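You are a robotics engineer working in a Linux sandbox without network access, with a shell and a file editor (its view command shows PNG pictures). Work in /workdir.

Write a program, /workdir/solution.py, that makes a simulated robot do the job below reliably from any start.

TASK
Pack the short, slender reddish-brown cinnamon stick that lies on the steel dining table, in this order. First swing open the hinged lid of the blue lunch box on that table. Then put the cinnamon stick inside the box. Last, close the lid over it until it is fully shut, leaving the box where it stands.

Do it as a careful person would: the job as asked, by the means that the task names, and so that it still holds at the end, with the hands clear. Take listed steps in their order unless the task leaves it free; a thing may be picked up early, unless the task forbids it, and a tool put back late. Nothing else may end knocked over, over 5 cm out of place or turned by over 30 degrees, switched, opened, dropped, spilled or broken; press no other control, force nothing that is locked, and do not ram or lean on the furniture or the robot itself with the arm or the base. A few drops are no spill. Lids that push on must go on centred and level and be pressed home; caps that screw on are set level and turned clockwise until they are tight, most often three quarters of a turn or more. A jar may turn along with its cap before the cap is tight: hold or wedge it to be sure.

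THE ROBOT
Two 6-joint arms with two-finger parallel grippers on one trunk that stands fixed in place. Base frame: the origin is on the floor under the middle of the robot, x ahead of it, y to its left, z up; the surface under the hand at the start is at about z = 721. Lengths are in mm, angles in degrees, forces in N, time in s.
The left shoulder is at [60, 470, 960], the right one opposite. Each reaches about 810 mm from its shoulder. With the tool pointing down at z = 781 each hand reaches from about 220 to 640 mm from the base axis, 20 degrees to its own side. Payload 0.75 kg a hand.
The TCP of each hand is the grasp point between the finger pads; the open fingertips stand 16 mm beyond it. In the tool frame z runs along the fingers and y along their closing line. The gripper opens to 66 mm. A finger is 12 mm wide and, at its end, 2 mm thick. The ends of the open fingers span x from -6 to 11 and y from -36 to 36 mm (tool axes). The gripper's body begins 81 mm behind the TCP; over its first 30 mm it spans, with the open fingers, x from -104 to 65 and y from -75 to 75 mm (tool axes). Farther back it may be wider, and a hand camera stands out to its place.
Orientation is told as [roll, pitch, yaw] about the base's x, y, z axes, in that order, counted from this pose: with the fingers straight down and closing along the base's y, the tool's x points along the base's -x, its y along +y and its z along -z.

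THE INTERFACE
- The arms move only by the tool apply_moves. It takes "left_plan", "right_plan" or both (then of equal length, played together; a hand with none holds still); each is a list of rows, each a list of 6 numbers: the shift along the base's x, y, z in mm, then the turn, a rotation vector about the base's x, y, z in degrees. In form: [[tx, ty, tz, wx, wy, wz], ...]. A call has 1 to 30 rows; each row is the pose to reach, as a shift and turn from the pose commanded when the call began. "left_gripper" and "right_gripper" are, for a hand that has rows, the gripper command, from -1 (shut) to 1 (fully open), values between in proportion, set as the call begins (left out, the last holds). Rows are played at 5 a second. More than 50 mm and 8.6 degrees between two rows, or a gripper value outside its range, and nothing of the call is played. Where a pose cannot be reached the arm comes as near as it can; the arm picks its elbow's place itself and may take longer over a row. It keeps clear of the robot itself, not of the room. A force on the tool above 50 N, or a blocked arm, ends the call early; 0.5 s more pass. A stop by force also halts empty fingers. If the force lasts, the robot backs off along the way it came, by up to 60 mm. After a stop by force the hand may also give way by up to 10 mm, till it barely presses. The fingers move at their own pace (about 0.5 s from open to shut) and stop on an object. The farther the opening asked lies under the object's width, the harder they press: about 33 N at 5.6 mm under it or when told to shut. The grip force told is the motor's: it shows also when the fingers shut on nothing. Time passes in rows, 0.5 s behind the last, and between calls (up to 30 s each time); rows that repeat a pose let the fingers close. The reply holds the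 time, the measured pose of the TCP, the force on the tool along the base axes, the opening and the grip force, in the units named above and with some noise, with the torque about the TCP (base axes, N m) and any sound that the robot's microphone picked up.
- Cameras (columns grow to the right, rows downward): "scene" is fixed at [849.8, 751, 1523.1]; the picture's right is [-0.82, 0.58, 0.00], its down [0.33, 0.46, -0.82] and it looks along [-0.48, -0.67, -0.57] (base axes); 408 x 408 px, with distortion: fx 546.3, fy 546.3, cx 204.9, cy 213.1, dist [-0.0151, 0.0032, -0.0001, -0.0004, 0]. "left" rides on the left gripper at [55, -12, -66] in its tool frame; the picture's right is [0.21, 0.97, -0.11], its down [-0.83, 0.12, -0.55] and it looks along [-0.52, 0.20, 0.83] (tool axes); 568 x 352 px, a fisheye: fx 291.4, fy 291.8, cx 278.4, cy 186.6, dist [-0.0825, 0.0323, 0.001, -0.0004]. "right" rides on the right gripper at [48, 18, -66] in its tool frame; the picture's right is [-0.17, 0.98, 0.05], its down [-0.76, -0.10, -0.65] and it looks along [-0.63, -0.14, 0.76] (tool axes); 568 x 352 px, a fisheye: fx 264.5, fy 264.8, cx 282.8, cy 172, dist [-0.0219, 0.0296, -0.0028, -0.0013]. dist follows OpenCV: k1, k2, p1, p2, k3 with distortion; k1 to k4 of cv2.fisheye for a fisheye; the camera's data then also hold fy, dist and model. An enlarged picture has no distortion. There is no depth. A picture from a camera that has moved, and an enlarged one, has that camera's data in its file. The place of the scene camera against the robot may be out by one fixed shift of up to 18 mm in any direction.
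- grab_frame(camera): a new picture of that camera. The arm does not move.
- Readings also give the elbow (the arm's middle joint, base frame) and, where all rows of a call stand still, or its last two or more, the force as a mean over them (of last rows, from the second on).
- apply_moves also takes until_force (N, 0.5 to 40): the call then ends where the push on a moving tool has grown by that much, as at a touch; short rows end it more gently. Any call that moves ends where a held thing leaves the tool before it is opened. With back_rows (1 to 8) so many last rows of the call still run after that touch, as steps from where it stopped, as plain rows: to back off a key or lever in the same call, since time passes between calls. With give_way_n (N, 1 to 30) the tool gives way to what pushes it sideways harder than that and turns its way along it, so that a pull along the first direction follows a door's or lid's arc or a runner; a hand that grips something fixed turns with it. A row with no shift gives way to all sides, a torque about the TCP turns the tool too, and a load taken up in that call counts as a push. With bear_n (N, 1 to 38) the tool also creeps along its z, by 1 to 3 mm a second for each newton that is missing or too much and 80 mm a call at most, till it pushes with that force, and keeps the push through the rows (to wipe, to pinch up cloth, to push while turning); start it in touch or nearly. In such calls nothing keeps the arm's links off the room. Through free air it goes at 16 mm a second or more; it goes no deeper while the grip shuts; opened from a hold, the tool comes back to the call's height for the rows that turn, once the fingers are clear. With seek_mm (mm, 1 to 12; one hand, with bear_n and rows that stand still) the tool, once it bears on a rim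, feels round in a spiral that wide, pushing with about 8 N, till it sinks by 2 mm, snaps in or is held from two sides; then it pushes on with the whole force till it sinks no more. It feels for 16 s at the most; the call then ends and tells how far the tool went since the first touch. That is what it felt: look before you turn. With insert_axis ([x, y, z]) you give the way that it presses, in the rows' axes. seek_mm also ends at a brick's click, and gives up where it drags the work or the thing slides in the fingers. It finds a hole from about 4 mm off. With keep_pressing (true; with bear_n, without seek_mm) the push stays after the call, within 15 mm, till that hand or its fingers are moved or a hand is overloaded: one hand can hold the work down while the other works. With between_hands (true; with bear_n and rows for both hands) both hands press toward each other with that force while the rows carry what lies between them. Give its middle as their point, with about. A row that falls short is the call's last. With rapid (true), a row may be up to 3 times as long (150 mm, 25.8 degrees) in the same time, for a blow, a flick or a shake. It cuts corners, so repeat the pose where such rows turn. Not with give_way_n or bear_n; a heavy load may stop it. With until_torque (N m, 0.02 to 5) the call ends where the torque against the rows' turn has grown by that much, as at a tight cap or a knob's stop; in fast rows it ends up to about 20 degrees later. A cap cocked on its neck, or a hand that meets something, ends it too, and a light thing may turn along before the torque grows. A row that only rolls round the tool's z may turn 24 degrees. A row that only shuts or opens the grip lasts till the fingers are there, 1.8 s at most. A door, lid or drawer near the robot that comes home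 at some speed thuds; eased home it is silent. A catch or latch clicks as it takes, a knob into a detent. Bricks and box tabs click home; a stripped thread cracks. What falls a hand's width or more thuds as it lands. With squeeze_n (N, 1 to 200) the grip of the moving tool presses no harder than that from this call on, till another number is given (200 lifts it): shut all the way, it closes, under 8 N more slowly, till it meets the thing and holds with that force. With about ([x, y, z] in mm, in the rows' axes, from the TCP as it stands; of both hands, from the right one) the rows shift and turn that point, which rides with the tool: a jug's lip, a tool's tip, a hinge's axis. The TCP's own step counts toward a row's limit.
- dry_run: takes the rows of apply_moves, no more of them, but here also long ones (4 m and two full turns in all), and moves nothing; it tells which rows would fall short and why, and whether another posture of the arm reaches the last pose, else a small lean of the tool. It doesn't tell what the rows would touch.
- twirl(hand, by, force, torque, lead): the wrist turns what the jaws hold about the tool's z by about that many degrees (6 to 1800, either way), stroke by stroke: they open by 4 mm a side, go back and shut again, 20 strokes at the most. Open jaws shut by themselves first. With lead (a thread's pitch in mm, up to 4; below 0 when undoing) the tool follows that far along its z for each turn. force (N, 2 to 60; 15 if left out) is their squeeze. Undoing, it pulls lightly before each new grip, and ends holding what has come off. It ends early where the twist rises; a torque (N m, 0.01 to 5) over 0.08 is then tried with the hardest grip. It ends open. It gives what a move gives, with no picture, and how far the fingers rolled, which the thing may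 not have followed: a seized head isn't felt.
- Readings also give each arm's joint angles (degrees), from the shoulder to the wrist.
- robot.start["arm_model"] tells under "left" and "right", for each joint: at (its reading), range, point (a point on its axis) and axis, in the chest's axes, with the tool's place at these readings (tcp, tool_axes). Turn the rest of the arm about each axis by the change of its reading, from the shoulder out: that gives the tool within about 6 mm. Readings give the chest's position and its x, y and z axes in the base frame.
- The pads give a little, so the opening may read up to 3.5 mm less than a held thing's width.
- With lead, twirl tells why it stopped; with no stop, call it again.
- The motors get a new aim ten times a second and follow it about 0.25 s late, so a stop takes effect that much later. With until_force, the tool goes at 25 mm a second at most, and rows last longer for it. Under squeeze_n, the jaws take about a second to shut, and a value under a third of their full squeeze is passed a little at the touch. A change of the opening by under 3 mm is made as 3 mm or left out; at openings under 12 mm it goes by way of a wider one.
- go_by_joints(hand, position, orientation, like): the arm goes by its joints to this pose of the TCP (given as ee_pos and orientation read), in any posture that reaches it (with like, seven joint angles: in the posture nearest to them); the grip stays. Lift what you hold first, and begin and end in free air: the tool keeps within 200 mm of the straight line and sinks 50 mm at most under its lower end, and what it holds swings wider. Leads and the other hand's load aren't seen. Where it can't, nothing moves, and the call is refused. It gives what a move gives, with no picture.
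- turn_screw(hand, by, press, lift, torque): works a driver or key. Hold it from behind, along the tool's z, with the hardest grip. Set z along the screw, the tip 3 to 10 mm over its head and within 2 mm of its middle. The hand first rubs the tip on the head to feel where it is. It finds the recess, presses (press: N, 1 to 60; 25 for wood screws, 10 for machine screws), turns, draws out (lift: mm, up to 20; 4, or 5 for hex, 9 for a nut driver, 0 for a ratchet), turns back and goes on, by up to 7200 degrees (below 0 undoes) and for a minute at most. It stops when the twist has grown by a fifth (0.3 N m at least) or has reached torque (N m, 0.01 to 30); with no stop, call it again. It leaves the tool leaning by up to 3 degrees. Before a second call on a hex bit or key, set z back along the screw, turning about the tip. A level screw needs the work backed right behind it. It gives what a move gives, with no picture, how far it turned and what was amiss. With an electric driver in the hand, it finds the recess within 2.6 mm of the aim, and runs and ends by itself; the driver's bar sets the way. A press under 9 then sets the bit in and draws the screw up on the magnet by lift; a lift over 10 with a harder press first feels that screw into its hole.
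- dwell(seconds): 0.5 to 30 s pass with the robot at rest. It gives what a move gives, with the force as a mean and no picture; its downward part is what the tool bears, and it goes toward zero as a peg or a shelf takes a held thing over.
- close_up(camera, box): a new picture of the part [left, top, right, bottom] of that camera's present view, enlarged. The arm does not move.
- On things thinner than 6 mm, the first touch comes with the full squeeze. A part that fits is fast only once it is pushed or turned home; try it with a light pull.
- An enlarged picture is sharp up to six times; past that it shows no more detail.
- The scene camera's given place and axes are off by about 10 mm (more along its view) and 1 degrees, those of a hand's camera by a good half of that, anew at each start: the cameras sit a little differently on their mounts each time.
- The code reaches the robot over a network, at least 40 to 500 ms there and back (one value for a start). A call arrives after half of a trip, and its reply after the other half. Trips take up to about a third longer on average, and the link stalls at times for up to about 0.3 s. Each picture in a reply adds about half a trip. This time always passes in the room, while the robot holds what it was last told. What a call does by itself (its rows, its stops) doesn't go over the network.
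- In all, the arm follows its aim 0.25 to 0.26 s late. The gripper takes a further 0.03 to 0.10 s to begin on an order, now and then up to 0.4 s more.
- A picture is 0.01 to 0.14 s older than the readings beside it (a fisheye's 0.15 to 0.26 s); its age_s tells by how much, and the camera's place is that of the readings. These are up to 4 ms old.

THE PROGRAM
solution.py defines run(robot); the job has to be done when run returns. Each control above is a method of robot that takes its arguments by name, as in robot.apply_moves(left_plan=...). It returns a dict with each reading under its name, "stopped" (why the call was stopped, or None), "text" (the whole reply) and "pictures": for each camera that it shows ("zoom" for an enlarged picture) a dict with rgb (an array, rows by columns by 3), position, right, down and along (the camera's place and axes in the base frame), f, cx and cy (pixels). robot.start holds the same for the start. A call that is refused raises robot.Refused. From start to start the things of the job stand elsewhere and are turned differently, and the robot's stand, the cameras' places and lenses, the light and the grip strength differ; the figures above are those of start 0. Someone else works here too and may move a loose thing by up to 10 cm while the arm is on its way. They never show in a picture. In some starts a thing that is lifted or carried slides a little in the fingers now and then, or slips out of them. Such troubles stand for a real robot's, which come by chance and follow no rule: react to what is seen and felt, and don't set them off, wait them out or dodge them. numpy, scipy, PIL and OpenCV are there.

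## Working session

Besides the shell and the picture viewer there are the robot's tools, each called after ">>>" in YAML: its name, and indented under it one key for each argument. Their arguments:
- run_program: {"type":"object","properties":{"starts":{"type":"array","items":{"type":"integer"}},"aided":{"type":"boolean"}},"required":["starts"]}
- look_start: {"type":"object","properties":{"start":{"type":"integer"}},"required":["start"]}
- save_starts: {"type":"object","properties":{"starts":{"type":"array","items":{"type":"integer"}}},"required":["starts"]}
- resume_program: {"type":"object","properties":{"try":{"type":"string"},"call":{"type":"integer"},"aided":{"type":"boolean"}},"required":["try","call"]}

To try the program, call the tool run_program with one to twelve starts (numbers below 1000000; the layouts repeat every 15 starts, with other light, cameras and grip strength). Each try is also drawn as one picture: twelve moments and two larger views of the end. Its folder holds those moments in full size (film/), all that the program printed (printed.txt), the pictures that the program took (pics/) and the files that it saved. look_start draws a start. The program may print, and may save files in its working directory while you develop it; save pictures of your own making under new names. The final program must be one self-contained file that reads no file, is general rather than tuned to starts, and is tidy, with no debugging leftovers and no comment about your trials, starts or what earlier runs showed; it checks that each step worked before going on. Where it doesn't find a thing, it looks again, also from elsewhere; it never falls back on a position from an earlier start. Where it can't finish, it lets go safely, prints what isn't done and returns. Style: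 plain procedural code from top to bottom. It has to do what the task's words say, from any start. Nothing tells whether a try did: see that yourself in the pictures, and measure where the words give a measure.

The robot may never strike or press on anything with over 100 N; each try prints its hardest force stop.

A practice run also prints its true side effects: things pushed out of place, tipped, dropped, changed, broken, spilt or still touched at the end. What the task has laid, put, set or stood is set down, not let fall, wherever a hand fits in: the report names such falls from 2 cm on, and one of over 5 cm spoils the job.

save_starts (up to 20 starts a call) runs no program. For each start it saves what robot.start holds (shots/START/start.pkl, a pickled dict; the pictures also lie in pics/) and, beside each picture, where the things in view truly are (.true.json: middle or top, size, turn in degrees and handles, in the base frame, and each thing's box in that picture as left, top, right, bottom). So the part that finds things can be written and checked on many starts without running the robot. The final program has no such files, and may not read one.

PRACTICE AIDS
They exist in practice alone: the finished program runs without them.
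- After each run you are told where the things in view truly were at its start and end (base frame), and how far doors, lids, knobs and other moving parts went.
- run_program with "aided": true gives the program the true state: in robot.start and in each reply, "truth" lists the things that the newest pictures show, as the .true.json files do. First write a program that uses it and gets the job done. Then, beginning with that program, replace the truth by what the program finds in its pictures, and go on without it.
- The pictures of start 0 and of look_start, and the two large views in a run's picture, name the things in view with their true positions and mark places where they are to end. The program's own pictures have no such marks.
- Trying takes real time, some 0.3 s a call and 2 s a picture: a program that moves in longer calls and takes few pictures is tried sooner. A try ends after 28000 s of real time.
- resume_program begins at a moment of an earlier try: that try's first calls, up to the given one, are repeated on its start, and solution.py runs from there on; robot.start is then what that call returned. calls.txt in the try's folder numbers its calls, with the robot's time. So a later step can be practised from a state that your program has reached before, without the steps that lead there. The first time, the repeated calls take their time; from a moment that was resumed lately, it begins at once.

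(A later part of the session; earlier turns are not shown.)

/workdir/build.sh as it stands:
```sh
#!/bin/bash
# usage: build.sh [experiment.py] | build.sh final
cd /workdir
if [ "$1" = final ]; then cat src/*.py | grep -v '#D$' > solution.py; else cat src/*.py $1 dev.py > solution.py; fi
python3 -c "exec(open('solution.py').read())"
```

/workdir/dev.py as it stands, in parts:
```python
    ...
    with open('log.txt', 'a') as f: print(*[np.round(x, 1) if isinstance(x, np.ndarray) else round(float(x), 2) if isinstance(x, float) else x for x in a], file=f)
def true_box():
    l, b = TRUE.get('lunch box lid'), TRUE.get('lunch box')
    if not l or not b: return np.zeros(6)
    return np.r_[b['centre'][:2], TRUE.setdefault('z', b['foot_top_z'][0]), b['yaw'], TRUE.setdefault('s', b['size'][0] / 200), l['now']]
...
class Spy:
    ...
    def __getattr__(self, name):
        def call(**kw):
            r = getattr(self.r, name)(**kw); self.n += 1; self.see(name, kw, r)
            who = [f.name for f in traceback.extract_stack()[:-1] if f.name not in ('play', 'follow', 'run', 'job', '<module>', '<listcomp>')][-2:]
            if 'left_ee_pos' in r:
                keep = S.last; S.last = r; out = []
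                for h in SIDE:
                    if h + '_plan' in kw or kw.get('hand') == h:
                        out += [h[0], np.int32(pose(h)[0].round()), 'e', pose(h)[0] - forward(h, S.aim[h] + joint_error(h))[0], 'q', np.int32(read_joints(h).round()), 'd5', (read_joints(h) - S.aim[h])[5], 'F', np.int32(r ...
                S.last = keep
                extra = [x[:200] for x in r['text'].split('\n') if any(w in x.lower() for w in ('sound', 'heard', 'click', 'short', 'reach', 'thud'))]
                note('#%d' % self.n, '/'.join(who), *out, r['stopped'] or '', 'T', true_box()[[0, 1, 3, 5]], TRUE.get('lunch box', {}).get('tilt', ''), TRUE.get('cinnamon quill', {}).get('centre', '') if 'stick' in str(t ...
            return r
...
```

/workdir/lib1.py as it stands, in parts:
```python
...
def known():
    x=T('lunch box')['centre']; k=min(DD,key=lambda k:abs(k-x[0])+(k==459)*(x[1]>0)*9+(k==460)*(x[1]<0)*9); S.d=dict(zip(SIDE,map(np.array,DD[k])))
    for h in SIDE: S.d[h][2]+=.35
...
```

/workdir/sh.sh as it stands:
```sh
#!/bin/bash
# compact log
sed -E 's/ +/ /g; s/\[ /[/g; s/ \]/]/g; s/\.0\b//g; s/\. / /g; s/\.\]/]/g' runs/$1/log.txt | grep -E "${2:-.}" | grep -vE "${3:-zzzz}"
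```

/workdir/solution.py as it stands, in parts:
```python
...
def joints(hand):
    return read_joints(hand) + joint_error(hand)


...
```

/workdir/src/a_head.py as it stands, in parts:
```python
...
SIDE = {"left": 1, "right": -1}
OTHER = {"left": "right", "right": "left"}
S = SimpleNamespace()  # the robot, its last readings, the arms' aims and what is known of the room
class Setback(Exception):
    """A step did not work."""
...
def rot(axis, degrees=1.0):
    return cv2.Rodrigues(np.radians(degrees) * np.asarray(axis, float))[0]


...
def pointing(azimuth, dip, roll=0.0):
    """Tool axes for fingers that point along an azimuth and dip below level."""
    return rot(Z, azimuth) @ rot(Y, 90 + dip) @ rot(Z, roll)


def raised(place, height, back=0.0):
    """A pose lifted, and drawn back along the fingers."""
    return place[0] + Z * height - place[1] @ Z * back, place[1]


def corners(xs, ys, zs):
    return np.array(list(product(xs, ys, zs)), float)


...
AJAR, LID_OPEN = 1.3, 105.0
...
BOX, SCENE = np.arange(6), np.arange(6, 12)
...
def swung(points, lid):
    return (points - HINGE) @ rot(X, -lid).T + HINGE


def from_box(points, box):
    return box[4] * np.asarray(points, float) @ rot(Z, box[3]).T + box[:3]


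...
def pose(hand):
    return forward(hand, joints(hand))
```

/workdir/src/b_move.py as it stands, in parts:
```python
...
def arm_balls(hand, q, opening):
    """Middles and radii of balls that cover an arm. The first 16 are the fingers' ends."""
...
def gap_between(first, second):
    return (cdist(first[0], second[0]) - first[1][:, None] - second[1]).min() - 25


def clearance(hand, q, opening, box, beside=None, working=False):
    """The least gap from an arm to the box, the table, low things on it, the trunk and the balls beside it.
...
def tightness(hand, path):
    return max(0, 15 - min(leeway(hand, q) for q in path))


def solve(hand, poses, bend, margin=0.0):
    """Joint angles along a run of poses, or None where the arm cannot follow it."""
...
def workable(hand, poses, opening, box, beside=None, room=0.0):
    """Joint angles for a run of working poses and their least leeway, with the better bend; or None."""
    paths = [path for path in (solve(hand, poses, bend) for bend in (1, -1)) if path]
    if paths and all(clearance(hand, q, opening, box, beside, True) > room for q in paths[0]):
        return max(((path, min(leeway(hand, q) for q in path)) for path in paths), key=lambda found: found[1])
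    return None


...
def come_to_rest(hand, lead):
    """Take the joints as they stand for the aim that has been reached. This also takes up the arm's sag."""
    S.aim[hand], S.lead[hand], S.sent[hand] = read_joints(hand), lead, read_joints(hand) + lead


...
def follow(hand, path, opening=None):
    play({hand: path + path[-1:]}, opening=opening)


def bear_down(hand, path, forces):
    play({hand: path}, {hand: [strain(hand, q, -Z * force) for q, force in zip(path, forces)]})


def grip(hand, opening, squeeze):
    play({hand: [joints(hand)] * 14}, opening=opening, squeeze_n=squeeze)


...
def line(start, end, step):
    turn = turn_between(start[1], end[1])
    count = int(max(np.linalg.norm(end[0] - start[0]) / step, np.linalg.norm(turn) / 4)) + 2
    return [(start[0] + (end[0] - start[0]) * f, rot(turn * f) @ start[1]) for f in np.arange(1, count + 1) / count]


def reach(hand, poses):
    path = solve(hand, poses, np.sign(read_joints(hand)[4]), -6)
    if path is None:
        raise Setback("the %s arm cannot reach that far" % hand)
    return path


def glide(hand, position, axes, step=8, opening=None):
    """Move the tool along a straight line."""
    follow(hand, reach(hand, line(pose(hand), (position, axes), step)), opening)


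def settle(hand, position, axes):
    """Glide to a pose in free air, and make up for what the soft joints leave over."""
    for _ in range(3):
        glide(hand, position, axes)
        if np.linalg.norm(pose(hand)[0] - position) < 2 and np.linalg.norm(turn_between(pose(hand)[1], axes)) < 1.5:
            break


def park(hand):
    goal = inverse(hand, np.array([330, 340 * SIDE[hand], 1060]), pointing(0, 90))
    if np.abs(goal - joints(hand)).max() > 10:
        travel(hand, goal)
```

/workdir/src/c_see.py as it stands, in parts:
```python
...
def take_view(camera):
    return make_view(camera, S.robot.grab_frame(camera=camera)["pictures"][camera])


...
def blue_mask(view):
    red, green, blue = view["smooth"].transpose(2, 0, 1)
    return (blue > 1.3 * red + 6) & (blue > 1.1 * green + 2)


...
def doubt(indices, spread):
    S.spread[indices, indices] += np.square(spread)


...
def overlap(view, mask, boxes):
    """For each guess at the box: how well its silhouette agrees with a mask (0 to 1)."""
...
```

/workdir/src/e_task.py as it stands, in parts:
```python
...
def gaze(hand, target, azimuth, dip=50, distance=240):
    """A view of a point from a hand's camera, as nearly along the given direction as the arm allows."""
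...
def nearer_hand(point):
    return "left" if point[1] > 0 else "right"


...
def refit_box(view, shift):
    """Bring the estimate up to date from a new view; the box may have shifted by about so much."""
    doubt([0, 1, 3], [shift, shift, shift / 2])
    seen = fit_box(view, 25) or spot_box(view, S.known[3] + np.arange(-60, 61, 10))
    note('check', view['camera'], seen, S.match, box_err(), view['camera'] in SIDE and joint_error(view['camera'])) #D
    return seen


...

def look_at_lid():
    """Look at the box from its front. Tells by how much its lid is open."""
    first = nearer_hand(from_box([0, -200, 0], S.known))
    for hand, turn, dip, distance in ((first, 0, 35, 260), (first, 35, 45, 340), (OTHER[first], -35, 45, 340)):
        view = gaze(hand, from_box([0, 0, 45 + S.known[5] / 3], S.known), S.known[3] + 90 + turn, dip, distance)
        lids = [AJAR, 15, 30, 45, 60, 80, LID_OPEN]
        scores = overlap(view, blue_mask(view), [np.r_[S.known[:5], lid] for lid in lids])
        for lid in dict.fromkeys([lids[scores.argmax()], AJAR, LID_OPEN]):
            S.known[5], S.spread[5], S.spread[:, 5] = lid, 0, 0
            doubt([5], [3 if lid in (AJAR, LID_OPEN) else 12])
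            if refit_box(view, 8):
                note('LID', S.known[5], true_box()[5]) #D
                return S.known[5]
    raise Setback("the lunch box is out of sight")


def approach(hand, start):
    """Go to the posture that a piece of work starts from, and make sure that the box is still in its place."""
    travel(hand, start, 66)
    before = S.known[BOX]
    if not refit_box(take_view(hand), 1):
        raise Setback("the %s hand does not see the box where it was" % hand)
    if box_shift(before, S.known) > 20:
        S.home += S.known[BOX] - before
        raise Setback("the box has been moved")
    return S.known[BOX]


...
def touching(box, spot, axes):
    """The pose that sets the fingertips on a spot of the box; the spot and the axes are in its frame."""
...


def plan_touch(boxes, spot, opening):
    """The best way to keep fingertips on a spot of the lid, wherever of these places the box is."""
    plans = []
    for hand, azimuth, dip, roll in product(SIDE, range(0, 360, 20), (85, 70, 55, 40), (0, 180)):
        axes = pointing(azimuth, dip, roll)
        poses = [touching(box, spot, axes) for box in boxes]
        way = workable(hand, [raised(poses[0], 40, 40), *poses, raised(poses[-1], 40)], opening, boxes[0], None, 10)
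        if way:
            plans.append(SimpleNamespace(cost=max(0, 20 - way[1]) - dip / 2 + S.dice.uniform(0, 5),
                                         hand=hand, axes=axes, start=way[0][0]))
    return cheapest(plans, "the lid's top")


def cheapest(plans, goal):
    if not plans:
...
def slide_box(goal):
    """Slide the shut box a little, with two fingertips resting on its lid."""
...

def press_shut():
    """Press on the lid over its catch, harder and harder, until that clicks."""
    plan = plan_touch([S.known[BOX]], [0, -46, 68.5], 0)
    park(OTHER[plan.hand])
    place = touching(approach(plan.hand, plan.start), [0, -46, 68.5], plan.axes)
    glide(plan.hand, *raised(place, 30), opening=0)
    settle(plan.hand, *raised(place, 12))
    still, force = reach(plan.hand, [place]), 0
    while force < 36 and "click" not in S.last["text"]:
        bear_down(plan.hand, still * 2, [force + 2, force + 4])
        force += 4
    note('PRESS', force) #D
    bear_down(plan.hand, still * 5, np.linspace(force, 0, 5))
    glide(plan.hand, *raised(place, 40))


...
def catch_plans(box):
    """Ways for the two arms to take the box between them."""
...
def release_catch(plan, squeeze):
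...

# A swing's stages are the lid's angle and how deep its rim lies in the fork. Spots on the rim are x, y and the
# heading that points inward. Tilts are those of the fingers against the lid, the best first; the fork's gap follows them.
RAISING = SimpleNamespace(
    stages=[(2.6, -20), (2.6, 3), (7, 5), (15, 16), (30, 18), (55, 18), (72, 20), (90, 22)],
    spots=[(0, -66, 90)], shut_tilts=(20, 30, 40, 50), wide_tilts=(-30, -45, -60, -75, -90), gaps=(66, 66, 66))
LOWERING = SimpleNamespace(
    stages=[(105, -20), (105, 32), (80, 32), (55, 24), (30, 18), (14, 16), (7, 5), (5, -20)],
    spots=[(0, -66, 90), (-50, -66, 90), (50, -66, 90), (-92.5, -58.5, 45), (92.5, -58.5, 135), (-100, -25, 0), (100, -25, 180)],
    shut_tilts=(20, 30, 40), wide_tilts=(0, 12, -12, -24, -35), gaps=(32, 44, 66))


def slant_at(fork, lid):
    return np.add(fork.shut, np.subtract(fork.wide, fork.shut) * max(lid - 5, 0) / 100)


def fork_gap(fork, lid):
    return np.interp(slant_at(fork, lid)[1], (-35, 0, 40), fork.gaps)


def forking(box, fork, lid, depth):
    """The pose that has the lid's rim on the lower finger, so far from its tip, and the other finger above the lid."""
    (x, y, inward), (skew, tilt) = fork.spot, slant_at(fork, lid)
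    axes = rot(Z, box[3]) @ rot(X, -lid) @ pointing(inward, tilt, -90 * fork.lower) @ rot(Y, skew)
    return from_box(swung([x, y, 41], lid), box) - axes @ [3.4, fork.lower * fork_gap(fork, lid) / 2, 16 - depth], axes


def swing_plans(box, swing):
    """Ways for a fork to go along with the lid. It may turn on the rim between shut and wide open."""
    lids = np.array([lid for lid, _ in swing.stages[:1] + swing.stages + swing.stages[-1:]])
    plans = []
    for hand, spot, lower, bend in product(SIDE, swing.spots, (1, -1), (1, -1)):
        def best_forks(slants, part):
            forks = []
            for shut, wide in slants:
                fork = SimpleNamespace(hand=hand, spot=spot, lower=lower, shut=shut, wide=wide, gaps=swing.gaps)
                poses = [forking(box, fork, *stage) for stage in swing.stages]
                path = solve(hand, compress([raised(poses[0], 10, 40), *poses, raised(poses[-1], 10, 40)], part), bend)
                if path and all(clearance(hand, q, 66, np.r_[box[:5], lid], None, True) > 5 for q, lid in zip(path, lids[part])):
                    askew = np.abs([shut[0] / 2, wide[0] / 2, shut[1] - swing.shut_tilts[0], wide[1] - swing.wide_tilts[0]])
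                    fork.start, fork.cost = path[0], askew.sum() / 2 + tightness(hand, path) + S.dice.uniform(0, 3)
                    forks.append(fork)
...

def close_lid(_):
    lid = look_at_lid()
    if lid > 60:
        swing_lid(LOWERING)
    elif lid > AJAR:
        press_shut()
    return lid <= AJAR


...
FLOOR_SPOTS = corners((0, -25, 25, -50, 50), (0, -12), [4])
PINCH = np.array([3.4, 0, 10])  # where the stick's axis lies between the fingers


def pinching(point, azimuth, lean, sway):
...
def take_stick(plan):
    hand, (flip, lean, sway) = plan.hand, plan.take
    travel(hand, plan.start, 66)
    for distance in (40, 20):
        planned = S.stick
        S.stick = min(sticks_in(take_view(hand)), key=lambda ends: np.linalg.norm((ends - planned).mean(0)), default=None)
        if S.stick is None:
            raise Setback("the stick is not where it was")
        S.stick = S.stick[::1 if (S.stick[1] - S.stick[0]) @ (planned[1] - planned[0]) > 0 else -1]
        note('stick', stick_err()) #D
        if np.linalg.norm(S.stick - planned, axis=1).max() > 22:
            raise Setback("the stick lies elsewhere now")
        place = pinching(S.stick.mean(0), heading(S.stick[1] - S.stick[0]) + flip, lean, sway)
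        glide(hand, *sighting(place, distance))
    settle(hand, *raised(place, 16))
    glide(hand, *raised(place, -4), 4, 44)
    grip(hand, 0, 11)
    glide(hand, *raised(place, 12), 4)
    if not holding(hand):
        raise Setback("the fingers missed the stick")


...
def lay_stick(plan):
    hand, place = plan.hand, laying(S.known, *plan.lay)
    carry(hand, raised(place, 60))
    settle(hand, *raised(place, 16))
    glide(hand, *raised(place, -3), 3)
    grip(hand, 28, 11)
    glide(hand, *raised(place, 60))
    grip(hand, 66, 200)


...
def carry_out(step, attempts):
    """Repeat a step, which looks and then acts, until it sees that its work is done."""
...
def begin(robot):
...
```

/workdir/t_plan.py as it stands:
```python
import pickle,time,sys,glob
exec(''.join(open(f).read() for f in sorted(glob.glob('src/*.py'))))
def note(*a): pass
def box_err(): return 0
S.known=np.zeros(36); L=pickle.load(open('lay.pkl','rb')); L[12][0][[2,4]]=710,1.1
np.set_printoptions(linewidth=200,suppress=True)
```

```bash
cd /workdir && cp src/e_task.py e_task_singlefork.py && python3 - <<'E'
s=open('src/e_task.py').read()
a=s.index('# A swing\'s stages'); b=s.index('def close_lid')
s=s[:a]+'''# A swing's stages are the lid's angle and how deep its rim lies in the fork. Spots on the rim are x, y and the
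# heading that points inward. Tilts are those of the fingers against the lid, the best first; the gap follows them.
RIM_SPOTS = [(0, -66, 90), (-50, -66, 90), (50, -66, 90), (-92.5, -58.5, 45), (92.5, -58.5, 135),
             (-100, -25, 0), (100, -25, 180)]
PROPPING = SimpleNamespace(stages=[(1, -20), (1, 3), (7, 5), (15, 7), (25, 9), (25, -20)], spots=RIM_SPOTS[:1],
                           shut_tilts=(20, 30, 40, 50), wide_tilts=(-60,), gaps=(66, 66, 66))
RAISING = SimpleNamespace(stages=[(17, -20), (17, 25), (35, 25), (55, 25), (80, 25), (101, 25), (101, -20)],
                          spots=RIM_SPOTS[3:], shut_tilts=(20, 30, 40, 50), wide_tilts=(0, 12, -12, -24, -35), gaps=(32, 44, 66))
LOWERING = SimpleNamespace(stages=[(105, -20), (105, 25), (80, 25), (55, 25), (30, 25), (14, 18), (7, 5), (5, -20)],
                           spots=RIM_SPOTS, shut_tilts=(20, 30, 40), wide_tilts=(0, 12, -12, -24, -35), gaps=(32, 44, 66))


def slant_at(fork, lid):
    return np.add(fork.shut, np.subtract(fork.wide, fork.shut) * max(lid - 5, 0) / 100)


def fork_gap(fork, lid):
    return np.interp(slant_at(fork, lid)[1], (-35, 0, 40), fork.gaps)


def forking(box, fork, lid, depth):
    """The pose that has the lid's rim on the lower finger, so far from its tip, and the other finger above the lid."""
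    (x, y, inward), (skew, tilt) = fork.spot, slant_at(fork, lid)
    depth += (depth > 20) * max(0, -fork.wide[1]) / 4
    axes = rot(Z, box[3]) @ rot(X, -lid) @ pointing(inward, tilt, -90 * fork.lower) @ rot(Y, skew)
    return from_box(swung([x, y, 41], lid), box) - axes @ [3.4, fork.lower * fork_gap(fork, lid) / 2, 16 - depth], axes


def swing_plans(box, swing):
    """Ways for a fork to go along with the lid. It may turn on the rim between shut and wide open."""
    lids = np.array([lid for lid, _ in swing.stages[:1] + swing.stages + swing.stages[-1:]])
    plans = []
    for hand, spot, lower, bend in product(SIDE, swing.spots, (1, -1), (1, -1)):
        def best_forks(slants, part):
            forks = []
            for shut, wide in slants:
                fork = SimpleNamespace(hand=hand, spot=spot, lower=lower, shut=shut, wide=wide, gaps=swing.gaps)
                poses = [forking(box, fork, *stage) for stage in swing.stages]
                path = solve(hand, compress([raised(poses[0], 10, 40), *poses, raised(poses[-1], 10, 40)], part), bend)
                if path and all(clearance(hand, q, 66, np.r_[box[:5], lid], None, True) > 5 for q, lid in zip(path, lids[part])):
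                    askew = np.abs([shut[0] / 2, wide[0] / 2, shut[1] - swing.shut_tilts[0], wide[1] - swing.wide_tilts[0]])
                    fork.path, fork.cost = path, askew.sum() / 2 + tightness(hand, path) + S.dice.uniform(0, 3)
                    forks.append(fork)
            return sorted(forks, key=lambda fork: fork.cost)[:4]

        shuts, wides = (list(product((0, -20, 20, -40, 40), tilts)) for tilts in (swing.shut_tilts, swing.wide_tilts))
        shuts = [fork.shut for fork in best_forks(product(shuts, wides[:1]), lids == lids.min())]
        wides = [fork.wide for fork in best_forks(product(shuts[:1], wides), lids == lids.max())]
        plans += best_forks(product(shuts, wides), lids > 0)
    return plans


def raising_plans(box):
    """Ways for one hand to prop the lid up by its lip while the other sets its fork on the rim."""
    plans = []
    for prop, fork in product(swing_plans(box, PROPPING), swing_plans(box, RAISING)):
        if prop.hand != fork.hand and all(gap_between(arm_balls(prop.hand, p, 66), arm_balls(fork.hand, q, 66)) > 5
                                          for p, q in product(prop.path, fork.path[:4])):
            plans.append(SimpleNamespace(cost=prop.cost + fork.cost, prop=prop, fork=fork))
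    return plans


def swing_lid(box, fork, stages):
    for first, second in zip(stages, stages[1:]):
        steps = np.linspace(first, second, int(np.abs(np.subtract(first, second)).max() / 2.5) + 3)[1:]
        opening = 66 if first[0] == second[0] else fork_gap(fork, second[0])
        follow(fork.hand, reach(fork.hand, [forking(box, fork, *step) for step in steps]), opening)
        S.known[5] = second[0]
    if stages[-1][1] < 0:
        glide(fork.hand, *raised(pose(fork.hand), 10, 40))


def raise_lid(prop, fork):
    park(prop.hand)
    approach(fork.hand, fork.path[0])
    propped = approach(prop.hand, prop.path[0])
    settle(prop.hand, *forking(propped, prop, *PROPPING.stages[0]))
    swing_lid(propped, prop, PROPPING.stages[:-1])
    if not refit_lid(take_view(fork.hand)) or S.known[5] < 14:
        swing_lid(propped, prop, PROPPING.stages[-2::-1])
        raise Setback("the lid did not come up")
    box = S.known[BOX]
    stages = [(box[5] - 5, depth) for _, depth in RAISING.stages[:2]] + RAISING.stages[2:]
    settle(fork.hand, *forking(box, fork, *stages[0]))
    swing_lid(box, fork, stages[:3])
    swing_lid(propped, prop, PROPPING.stages[-2:])
    park(prop.hand)
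    swing_lid(box, fork, stages[2:])


def lower_lid(fork):
    park(OTHER[fork.hand])
    box = approach(fork.hand, fork.path[0])
    settle(fork.hand, *forking(box, fork, *LOWERING.stages[0]))
    swing_lid(box, fork, LOWERING.stages)


def roomier_place(box):
    """The nearest other place for the box at which the hands get at its lid."""
    moves = corners(range(-60, 61, 15), range(-90, 91, 15), range(-24, 25, 8))
    for x, y, turn in sorted(moves, key=lambda move: np.linalg.norm(move * [1, 1, 2]))[1:]:
        move = np.array([x, y, 0, turn, 0, 0])
        place = box + move * (1 + 5 / np.linalg.norm([x, y, 2 * turn]))
        if catch_plans(box + move) and catch_plans(place) and raising_plans(place) and swing_plans(place, LOWERING):
            return place
    raise Setback("the arms cannot get at both sides of the box")


def open_lid(attempt):
    lid = look_at_lid()
    box = S.known[BOX]
    if lid > 90:
        return True
    if lid > AJAR and raising_plans(box) and swing_plans(box, LOWERING):
        plan = cheapest(raising_plans(box), "the lid's rim")
        raise_lid(plan.prop, plan.fork)
    elif lid <= AJAR and catch_plans(box):
        release_catch(cheapest(catch_plans(box), "the catch"), min(12 + 3 * attempt, 21))
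    else:
        slide_box(roomier_place(box))
    return False


'''+s[b:]
a=s.index('def look_at_lid'); b=s.index('def approach')
s=s[:a]+'''def refit_lid(view):
    """Bring the estimate up to date from a new view, with the lid at any angle."""
    lids = [AJAR, 15, 30, 45, 60, 80, LID_OPEN]
    scores = overlap(view, blue_mask(view), [np.r_[S.known[:5], lid] for lid in lids])
    for lid in dict.fromkeys([lids[scores.argmax()], AJAR, LID_OPEN]):
        S.known[5], S.spread[5], S.spread[:, 5] = lid, 0, 0
        doubt([5], [3 if lid in (AJAR, LID_OPEN) else 12])
        if refit_box(view, 8):
            note('LID', S.known[5], true_box()[5]) #D
            return True
    return False


def look_at_lid():
    """Look at the box from its front. Tells by how much its lid is open."""
    first = nearer_hand(from_box([0, -200, 0], S.known))
    for hand, turn, dip, distance in ((first, 0, 35, 260), (first, 35, 45, 340), (OTHER[first], -35, 45, 340)):
        middle = from_box([0, 0, 45 + S.known[5] / 3], S.known)
        if refit_lid(gaze(hand, middle, S.known[3] + 90 + turn, dip, distance)):
            return S.known[5]
    raise Setback("the lunch box is out of sight")


'''+s[b:]
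open('src/e_task.py','w').write(s)
E
cat > t_r.py <<'E'
from t_plan import *
S.dice=np.random.default_rng(0); rng=np.random.default_rng(1)
N={4:(-21,0,7),6:(51,0,-11),7:(-17,-66,11),9:(-19,19,12),14:(-21,0,7)}
def d(f): return (f.hand[0],f.spot[2],f.lower,f.shut,f.wide,round(f.cost))
for k in map(int,sys.argv[1:]) if sys.argv[1:] else range(15):
    box0,stick=L[k]; n=N.get(k,(0,0,0)); box=np.r_[box0[:5],0.]+[n[0],n[1],0,n[2],0,0]; t=time.time(); S.stick=np.array(stick)
    P=raising_plans(box); t=time.time()-t
    A=swing_plans(box,PROPPING); B=swing_plans(box,RAISING)
    print(k,len(P),round(t,1),'A',sorted({a.hand[0] for a in A}),'B',sorted({(a.hand[0],a.spot[2]) for a in B}),[ (d(p.prop),d(p.fork)) for p in sorted(P,key=lambda p:p.cost)[:1]],flush=True)
E
(python3 t_r.py 0 1 2 3 4 5 6 7 > /tmp/a.txt &  python3 t_r.py 8 9 10 11 12 13 14 > /tmp/b.txt; wait); cat /tmp/a.txt /tmp/b.txt
```

```text
0 125 3.9 A ['r'] B [('l', 0), ('l', 45), ('r', 0), ('r', 45)] [(('r', 90, -1, (0, 30), (0, -60), 8), ('l', 45, -1, (-20, 30), (0, 0), 11))]
1 95 3.1 A ['l'] B [('r', 135), ('r', 180)] [(('l', 90, 1, (0, 30), (0, -60), 11), ('r', 135, 1, (-40, 20), (0, 0), 10))]
2 125 2.8 A ['l', 'r'] B [('l', 0), ('l', 45)] [(('r', 90, 1, (-20, 30), (0, -60), 17), ('l', 0, -1, (20, 20), (0, 0), 7))]
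3 189 3.7 A ['r'] B [('l', 0), ('l', 45)] [(('r', 90, -1, (0, 30), (0, -60), 5), ('l', 0, -1, (0, 30), (20, 0), 15))]
4 357 5.1 A ['l', 'r'] B [('l', 0), ('l', 45), ('r', 135), ('r', 180)] [(('r', 90, -1, (0, 30), (0, -60), 5), ('l', 45, 1, (20, 20), (0, -24), 25))]
5 123 2.9 A ['l', 'r'] B [('l', 0), ('l', 45)] [(('r', 90, -1, (0, 20), (0, -60), 2), ('l', 0, -1, (0, 30), (0, 0), 5))]
6 344 5.3 A ['l', 'r'] B [('l', 0), ('l', 45), ('r', 135), ('r', 180)] [(('l', 90, 1, (0, 40), (0, -60), 12), ('r', 180, 1, (0, 30), (20, 0), 10))]
7 113 2.6 A ['l', 'r'] B [('l', 0), ('l', 45)] [(('r', 90, 1, (0, 30), (0, -60), 14), ('l', 0, -1, (0, 30), (0, 0), 6))]
8 39 2.1 A ['l', 'r'] B [('r', 135), ('r', 180)] [(('l', 90, -1, (0, 30), (0, -60), 11), ('r', 180, 1, (0, 30), (0, 0), 8))]
9 73 2.6 A ['l'] B [('r', 135), ('r', 180)] [(('l', 90, 1, (0, 30), (0, -60), 12), ('r', 135, 1, (-20, 20), (0, 0), 8))]
10 245 3.8 A ['r'] B [('l', 0), ('l', 45)] [(('r', 90, 1, (0, 20), (0, -60), 2), ('l', 0, -1, (0, 20), (0, 0), 2))]
11 187 4.8 A ['r'] B [('l', 0), ('l', 45), ('r', 0), ('r', 45)] [(('r', 90, 1, (0, 30), (0, -60), 7), ('l', 0, -1, (0, 30), (20, 0), 15))]
12 87 2.5 A ['r'] B [('l', 0), ('l', 45)] [(('r', 90, -1, (0, 20), (0, -60), 1), ('l', 0, -1, (0, 30), (0, 0), 8))]
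13 78 3.1 A ['r'] B [('l', 0), ('l', 45), ('r', 135), ('r', 180)] [(('r', 90, -1, (0, 30), (0, -60), 6), ('l', 0, -1, (0, 30), (20, -12), 17))]
14 90 2.3 A ['l', 'r'] B [('r', 0), ('r', 45), ('r', 135)] [(('l', 90, -1, (0, 30), (0, -60), 9), ('r', 0, -1, (0, 50), (40, 0), 35))]
```

```bash
cd /workdir && python3 - <<'E'
s=open('src/e_task.py').read()
a=s.index('def plan_touch'); b=s.index('def press_shut')
s=s[:a]+'''def plan_touch(boxes, spot):
    """The best way to keep shut fingertips on a spot of the lid, wherever of these places the box is."""
    plans = []
    for hand, azimuth, dip, roll in product(SIDE, range(0, 360, 20), (85, 70, 55, 40), (0, 180)):
        axes = pointing(azimuth, dip, roll)
        poses = [touching(box, spot, axes) for box in boxes]
        way = workable(hand, [raised(poses[0], 40, 40), *poses, raised(poses[-1], 40)], 0, boxes[0], None, 10)
        if way:
            plans.append(SimpleNamespace(cost=max(0, 20 - way[1]) - dip / 2 + S.dice.uniform(0, 5),
                                         hand=hand, axes=axes, start=way[0][0]))
    return cheapest(plans, "the lid's top")


def cheapest(plans, goal):
    if not plans:
        raise Setback("no arm reaches " + goal)
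    plan = min(plans, key=lambda plan: plan.cost) #D
    note('PLAN', goal, len(plans), brief(plan)) #D
    return min(plans, key=lambda plan: plan.cost)


def slide_box(goal):
    """Slide the shut box with fingertips resting on its lid. Drawn beside its middle, it also turns."""
    move = goal - S.known[BOX]
    shift = np.r_[move[:2], 0] @ rot(Z, goal[3])
    aside = np.cross(shift, Z) * 100 * move[3] / (shift @ shift)
    spot = aside / max(1, *np.abs(aside[:2] / [60, 32])) + Z * 68.5
    plan = plan_touch([S.known[BOX], goal], spot)
    park(OTHER[plan.hand])
    box = approach(plan.hand, plan.start)
    start, end = (touching(place, spot, plan.axes) for place in (box, box + move * [1, 1, 0, 1, 0, 0]))
    glide(plan.hand, *raised(start, 30), opening=0)
    settle(plan.hand, *raised(start, 10))
    path = reach(plan.hand, [start] * 4 + line(start, end, 4) + [end])
    bear_down(plan.hand, path, [6] * len(path))
    short = (end[0] - pose(plan.hand)[0]) * [1, 1, 0]
    bear_down(plan.hand, reach(plan.hand, [(end[0] + short, end[1])] * 6), [6, 6, 6, 6, 3, 0])
    glide(plan.hand, *raised(end, 40))


'''+s[b:]
s=s.replace("plan_touch([S.known[BOX]], [0, -46, 68.5], 0)","plan_touch([S.known[BOX]], [0, -46, 68.5])")
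s=s.replace('''    glide(hand, *raised(place, -4), 4, 44)
    grip(hand, 0, 11)
''','''    glide(hand, *raised(place, -2), 4, 36)
    ease_off(hand)
    grip(hand, 0, SQUEEZE)
''')
s=s.replace("glide(hand, *raised(place, -3), 3)\n    grip(hand, 28, 11)","glide(hand, *raised(place, 3), 3)\n    grip(hand, 28, SQUEEZE)")
s=s.replace("grip(hand, 28, 11)","grip(hand, 28, SQUEEZE)")
s=s.replace("PINCH = np.array([3.4, 0, 10])  # where the stick's axis lies between the fingers\n","PINCH = np.array([3.4, 0, 10])  # where the stick's axis lies between the fingers\nSQUEEZE = 5\n")
open('src/e_task.py','w').write(s)
s=open('src/b_move.py').read()
s=s.replace('''def grip(hand''','''def ease_off(hand):
    """Take the load off a tool that rests on something, without lifting it."""
    still, lift = [joints(hand)] * 2, 0
    while S.last[hand + "_force"][2] > 1 and lift < 30:
        lift += 1 + S.last[hand + "_force"][2] / 2
        bear_down(hand, still, [-lift] * 2)
    come_to_rest(hand, np.zeros(6))


def grip(hand''')
open('src/b_move.py','w').write(s)
s=open('dev.py').read()
s=s.replace("def true_box","def brief(p): return {k: brief(v) if isinstance(v, SimpleNamespace) else np.round(v).tolist() if isinstance(v, (np.ndarray, float)) else v for k, v in vars(p).items() if k not in ('axes', 'path', 'gaps')}\ndef true_box")
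s=s.replace("r[h + '_opening']]","r[h + '_opening'], r[h + '_finger_force'] if r[h + '_finger_force'] > 1 else '']")
open('dev.py','w').write(s)
E
cat > x6.py <<'E'
def experiment(robot):
    begin(robot); carry_out(survey, 3)
    for m in ((-25, 0, 7), (25, 0, -7), (0, 30, 0), (0, -30, -10)):
        b = true_box(); slide_box(S.known[BOX] + [m[0], m[1], 0, m[2], 0, 0]); look_at_lid(); note('SLID', m, (true_box() - b)[[0, 1, 3]])
E
./build.sh && grep -n "def brief" solution.py; echo "def brief(p): return 0" >> t_plan.py
```

```text
1382:def brief(p): return {k: brief(v) if isinstance(v, SimpleNamespace) else np.round(v).tolist() if isinstance(v, (np.ndarray, float)) else v for k, v in vars(p).items() if k not in ('axes', 'path', 'gaps')}
```

>>> run_program:
  starts: [1,5,10,12]
  aided: true

```text
start 1: the program ran to its end; ended at 333 s after 129 calls; force stops 0; side effects: none; picture: runs/044_start1/film.png
truly, at the start (base frame, mm): lunch box lid middle [508.0, -63.0, 786.0], turned to -0.0 degrees (shut 0.0, open 105.0); cinnamon quill middle [262.0, 42.0, 729.0], turned -127.0 degrees; lunch box middle [508.0, -65.0, 743.0], turned -178.0 degrees; chopstick middle [429.0, 109.0, 726.0], turned -4.0 degrees; chopstick middle [412.0, 176.0, 726.0], turned 10.0 degrees; used rice bowl middle [417.0, 265.0, 749.0], turned -94.0 degrees; table drawer middle [351.0, 112.0, 626.0], slid to 0.0 (shut 0.0, open 255.0)
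truly, at the end (base frame, mm): lunch box lid middle [497.0, -177.0, 827.0], turned to 105.0 degrees (shut 0.0, open 105.0); cinnamon quill middle [440.0, -65.0, 733.0], turned -118.0 degrees; lunch box top [494.0, -71.0, 727.0], turned -178.0 degrees; chopstick middle [429.0, 109.0, 726.0], turned -4.0 degrees; chopstick middle [412.0, 176.0, 726.0], turned 10.0 degrees; lunch box middle [494.0, -71.0, 743.0], turned -178.0 degrees; used rice bowl middle [417.0, 265.0, 749.0], turned -94.0 degrees
truly, parts that move: lunch box lid turns from 0 (shut) to 105 (open) degrees: -0 at the start, -0 to 105 on the way, 105 at the end; table drawer slides from 0 (shut) to 255 (open) mm: 0 at the start, 0 to 0 on the way, 0 at the end
Done: find the box and the stick
Done: open the lid
Done: lay the stick in the box
^
  File "solution.py", line 1369, in run
    while steps and carry_out(*steps[0][1:]):
                    ~~~~~~~~~^^^^^^^^^^^^^^^
  File "solution.py", line 1339, in carry_out
    if step(attempt):
       ~~~~^^^^^^^^^
  File "solution.py", line 1172, in close_lid
    swing_lid(LOWERING)
    ~~~~~~~~~^^^^^^^^^^
TypeError: swing_lid() missing 2 required positional arguments: 'fork' and 'stages'

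start 5: the program ran to its end; ended at 495 s after 209 calls; force stops 0; side effects: none; picture: runs/044_start5/film.png
truly, at the start (base frame, mm): lunch box lid middle [499.0, 86.0, 783.0], turned to -0.0 degrees (shut 0.0, open 105.0); cinnamon quill middle [312.0, -42.0, 717.0], turned -89.0 degrees; chopstick middle [400.0, 225.0, 713.0], turned 6.0 degrees; chopstick middle [398.0, 239.0, 713.0], turned 6.0 degrees; lunch box middle [502.0, 87.0, 734.0], turned -61.0 degrees; used rice bowl middle [387.0, 366.0, 737.0], turned -91.0 degrees; table drawer middle [361.0, 99.0, 613.0], slid to 0.0 (shut 0.0, open 255.0)
truly, at the end (base frame, mm): lunch box lid middle [607.0, 147.0, 829.0], turned to 105.0 degrees (shut 0.0, open 105.0); cinnamon quill middle [465.0, 132.0, 721.0], turned -2.0 degrees; lunch box top [501.0, 89.0, 715.0], turned -61.0 degrees; lunch box middle [501.0, 89.0, 734.0], turned -61.0 degrees; chopstick middle [400.0, 225.0, 713.0], turned 6.0 degrees; chopstick middle [398.0, 239.0, 713.0], turned 6.0 degrees; used rice bowl middle [387.0, 366.0, 737.0], turned -91.0 degrees
truly, parts that move: lunch box lid turns from 0 (shut) to 105 (open) degrees: -0 at the start, -0 to 105 on the way, 105 at the end; table drawer slides from 0 (shut) to 255 (open) mm: 0 at the start, 0 to 0 on the way, 0 at the end; tea air pot pump slides from 0 (shut) to 25 (open) mm: -0 at the start, -0 to -0 on the way, -0 at the end
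Done: find the box and the stick
Done: open the lid
Setback: stopped in row 4 (left hand): the held thing left the tool; the commanded pose is now the measured one
Setback: the fingers missed the stick
Setback: stopped in row 4 (left hand): the held thing left the tool; the commanded pose is now the measured one
Setback: the fingers missed the stick
Setback: the fingers missed the stick
Done: lay the stick in the box
^
  File "solution.py", line 1369, in run
    while steps and carry_out(*steps[0][1:]):
                    ~~~~~~~~~^^^^^^^^^^^^^^^
  File "solution.py", line 1339, in carry_out
    if step(attempt):
       ~~~~^^^^^^^^^
  File "solution.py", line 1172, in close_lid
    swing_lid(LOWERING)
    ~~~~~~~~~^^^^^^^^^^
TypeError: swing_lid() missing 2 required positional arguments: 'fork' and 'stages'

start 10: the program ran to its end; ended at 346 s after 135 calls; force stops 0; side effects: none; picture: runs/044_start10/film.png
truly, at the start (base frame, mm): lunch box lid middle [543.0, -141.0, 797.0], turned to -0.0 degrees (shut 0.0, open 105.0); cinnamon quill middle [419.0, 64.0, 732.0], turned 134.0 degrees; chopstick middle [556.0, 163.0, 729.0], turned 6.0 degrees; chopstick middle [517.0, 262.0, 729.0], turned 1.0 degrees; table drawer middle [419.0, 87.0, 629.0], slid to 0.0 (shut 0.0, open 255.0); used rice bowl middle [510.0, 356.0, 752.0], turned -124.0 degrees; lunch box middle [546.0, -139.0, 749.0], turned -48.0 degrees
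truly, at the end (base frame, mm): lunch box lid middle [642.0, -37.0, 843.0], turned to 105.0 degrees (shut 0.0, open 105.0); cinnamon quill middle [562.0, -115.0, 736.0], turned 52.0 degrees; lunch box top [568.0, -131.0, 730.0], turned -38.0 degrees; lunch box middle [568.0, -131.0, 749.0], turned -38.0 degrees; used rice bowl middle [510.0, 356.0, 752.0], turned -124.0 degrees; chopstick middle [517.0, 262.0, 729.0], turned 1.0 degrees; chopstick middle [556.0, 163.0, 729.0], turned 6.0 degrees
truly, parts that move: lunch box lid turns from 0 (shut) to 105 (open) degrees: -0 at the start, -0 to 105 on the way, 105 at the end; table drawer slides from 0 (shut) to 255 (open) mm: 0 at the start, 0 to 0 on the way, 0 at the end
Done: find the box and the stick
Done: open the lid
Setback: stopped in row 4 (right hand): the held thing left the tool; the commanded pose is now the measured one
Done: lay the stick in the box
^
  File "solution.py", line 1369, in run
    while steps and carry_out(*steps[0][1:]):
                    ~~~~~~~~~^^^^^^^^^^^^^^^
  File "solution.py", line 1339, in carry_out
    if step(attempt):
       ~~~~^^^^^^^^^
  File "solution.py", line 1172, in close_lid
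    swing_lid(LOWERING)
    ~~~~~~~~~^^^^^^^^^^
TypeError: swing_lid() missing 2 required positional arguments: 'fork' and 'stages'

start 12: the program ran to its end; ended at 539 s after 224 calls; force stops 0; side effects: none; picture: runs/044_start12/film.png
truly, at the start (base frame, mm): lunch box lid middle [536.0, -102.0, 780.0], turned to -0.0 degrees (shut 0.0, open 105.0); cinnamon quill middle [321.0, -83.0, 717.0], turned -171.0 degrees; chopstick middle [459.0, 164.0, 713.0], turned -16.0 degrees; chopstick middle [458.0, 217.0, 713.0], turned -13.0 degrees
truly, at the end (base frame, mm): lunch box lid middle [641.0, -8.0, 824.0], turned to 105.0 degrees (shut 0.0, open 105.0); cinnamon quill middle [551.0, -103.0, 721.0], turned 138.0 degrees; lunch box top [562.0, -92.0, 715.0], turned -43.0 degrees; lunch box middle [562.0, -92.0, 733.0], turned -43.0 degrees; chopstick middle [458.0, 217.0, 713.0], turned -13.0 degrees; used rice bowl middle [552.0, 331.0, 737.0], turned -73.0 degrees; chopstick middle [459.0, 164.0, 713.0], turned -16.0 degrees
truly, parts that move: lunch box lid turns from 0 (shut) to 105 (open) degrees: -0 at the start, -0 to 105 on the way, 105 at the end; table drawer slides from 0 (shut) to 255 (open) mm: 0 at the start, 0 to 0 on the way, 0 at the end
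Setback: the cinnamon stick was not found
Done: find the box and the stick
Done: open the lid
Done: lay the stick in the box
^
  File "solution.py", line 1369, in run
    while steps and carry_out(*steps[0][1:]):
                    ~~~~~~~~~^^^^^^^^^^^^^^^
  File "solution.py", line 1339, in carry_out
    if step(attempt):
       ~~~~^^^^^^^^^
  File "solution.py", line 1172, in close_lid
    swing_lid(LOWERING)
    ~~~~~~~~~^^^^^^^^^^
TypeError: swing_lid() missing 2 required positional arguments: 'fork' and 'stages'
```

```bash
cd /workdir && sed -i 's/        swing_lid(LOWERING)/        lower_lid(cheapest(swing_plans(S.known[BOX], LOWERING), "the lid'"'"'s rim"))/' src/e_task.py && for k in 10 12 1; do ./sh.sh 044_start$k "raise_lid|PLAN the lid's rim|LID" | cut -c1-330 | sed -E 's/q \[[^]]*\] d5 [-0-9.]+ //; s/raise_lid\///'; echo; done
```

```text
LID -0.11 -0
LID 2.67 2.6
PLAN the lid's rim 357 {'cost': 7, 'prop': {'hand': 'right', 'spot': (0, -66, 90), 'lower': -1, 'shut': (0, 20), 'wide': (0, -60), 'cost': 2}, 'fork': {'hand': 'left', 'spot': (-100, -25, 0), 'lower': -1, 'shut': (0, 20), 'wide': (0, 0), 'cost': 5}}
#74 swing_lid r [514 -204 808] e [-1.1 -2.1 -1.6] F [-11 -5 8] 66.1 T [562 -139 -38 2.6] 0 
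#75 swing_lid r [517 -196 820] e [-1.3 1.2 -4.4] F [-2 -2 -10] 66.1 T [564 -137 -38 3.8] 0 
#76 swing_lid r [523 -192 844] e [0.4 0 -0.1] F [-2 -2 -11] 66.1 T [566 -135 -38 12.8] 0 
#77 swing_lid r [531 -183 867] e [1.1 0.3 -0.1] F [0 -1 -10] 66.1 T [569 -132 -38 22.1] 0 
LID 24.55 22.1
#82 swing_lid l [479 -99 831] e [-1.3 0.1 0.6] F [-11 16 7] 65.8 T [569 -132 -38 22.1] 0 
#83 swing_lid l [490 -85 846] e [-0.2 -1.3 -6.6] F [11 -18 -11] 51.8 T [571 -130 -38 26.7] 0 
#84 swing_lid r [515 -204 884] e [0.6 -0.4 2.6] F [12 7 -9] 66.1 T [571 -130 -38 26.7] 0 
#89 swing_lid l [507 -58 876] e [0.5 -0.7 1.7] F [10 -17 -11] 49 T [572 -129 -38 48.2] 0 
#90 swing_lid l [533 -20 886] e [0.4 -1.2 2.4] F [8 -10 -8] 45.8 T [572 -127 -40 69.8] 0 
#91 swing_lid l [554 16 879] e [0.2 2.5 3.3] F [2 -3 4] 45.8 T [571 -129 -38 102.8] 0 
#92 swing_lid l [517 40 874] e [-0.1 -0.9 -1.5] F [11 -10 -11] 66.1 T [571 -129 -38 105] 0 
LID 104.52 105
LID 106.98 105

LID 0.23 -0
LID -0.59 -0
LID 2.67 2.6
PLAN the lid's rim 182 {'cost': 21, 'prop': {'hand': 'right', 'spot': (0, -66, 90), 'lower': 1, 'shut': (-20, 30), 'wide': (0, -60), 'cost': 11}, 'fork': {'hand': 'left', 'spot': (-100, -25, 0), 'lower': -1, 'shut': (20, 20), 'wide': (0, 0), 'cost': 9}}
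#177 swing_lid r [515 -153 791] e [1.2 -0.5 0.7] F [-6 -4 7] 66 T [558 -100 -43 2.6] 0 
#178 swing_lid r [512 -149 796] e [-3.8 -0.7 -7.5] F [4 0 -10] 66 T [556 -100 -44 3.9] 0 
#179 swing_lid r [521 -144 822] e [2.1 -0.1 -0.4] F [1 0 -9] 66 T [561 -97 -43 13.5] 0 
#180 swing_lid r [526 -135 844] e [0.3 0.7 -0.2] F [1 -1 -9] 66 T [562 -93 -44 22.2] 0 
LID 23.47 22.2
#185 swing_lid l [483 -46 806] e [-0.5 2.1 0.4] F [-12 17 8] 65.5 T [562 -93 -43 22.2] 0 
#186 swing_lid l [493 -35 823] e [-1.1 -1.4 -6.9] F [10 -16 -12] 51.5 T [563 -92 -44 27.6] 0 
#187 swing_lid r [516 -157 864] e [-0.5 0.5 2.7] F [13 7 -9] 66 T [563 -92 -44 27.6] 0 
#192 swing_lid l [513 -12 851] e [0.6 -1.1 1.4] F [11 -15 -11] 48.5 T [563 -92 -44 50.2] 0 
#193 swing_lid l [539 23 866] e [-0 -1 7.6] F [4 -4 5] 45.5 T [563 -91 -45 74.2] 0 
#194 swing_lid l [562 54 850] e [0.6 1 -1.4] F [-12 10 10] 45.5 T [562 -92 -43 105] 0 
#195 swing_lid l [528 82 850] e [-0.5 -1.5 -1.7] F [11 -10 -13] 65.5 T [562 -92 -43 105] 0 
LID 105.18 105
LID 106.19 105

LID -0.15 -0
LID -0.11 -0
LID 2.65 2.6
PLAN the lid's rim 78 {'cost': 20, 'prop': {'hand': 'left', 'spot': (0, -66, 90), 'lower': 1, 'shut': (0, 30), 'wide': (0, -60), 'cost': 11}, 'fork': {'hand': 'right', 'spot': (92.5, -58.5, 135), 'lower': 1, 'shut': (-20, 20), 'wide': (0, 0), 'cost': 9}}
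#81 swing_lid l [495 -14 806] e [-0.3 -0.1 3.1] F [-16 12 6] 66 T [491 -66 -178 2.6] 0 
#82 swing_lid l [494 -19 805] e [-1.4 -0.2 -9.8] F [-1 1 -8] 66 T [491 -66 -178 2.8] 0 
#83 swing_lid l [495 -23 831] e [-0.9 0.9 -0.9] F [1 0 -9] 66 T [492 -67 -178 13.5] 0 
#84 swing_lid l [497 -33 851] e [0.8 0.3 -1.1] F [-1 0 -8] 66 T [494 -70 -179 22.4] 0 
LID 22.59 22.4
#87 swing_lid r [415 -36 823] e [-0.8 0 -0.7] F [-6 -11 6] 65.5 T [494 -70 -179 22.5] 0 
#88 swing_lid r [415 -58 849] e [-0.3 -1.1 -3.8] F [5 17 -8] 51.5 T [494 -70 -179 32.2] 0 
#89 swing_lid l [498 -13 874] e [2.5 -2.1 4.9] F [19 -15 -7] 66 T [494 -70 -179 32.2] 0 
#92 swing_lid r [414 -90 878] e [-0.1 0.5 1.5] F [5 14 -6] 48.5 T [494 -70 -178 53.1] 0 
#93 swing_lid r [414 -141 894] e [1.8 0.2 4.9] F [6 14 -4] 45.5 T [494 -71 -178 86.1] 0 
#94 swing_lid r [411 -182 884] e [-0 1.9 2.9] F [7 11 -6] 45.5 T [494 -71 -178 105] 0 
#95 swing_lid r [378 -192 913] e [-0 -1.1 1.1] F [9 9 -7] 65.5 T [494 -71 -178 105] 0 
LID 107.79 105
LID 107.59 105
```

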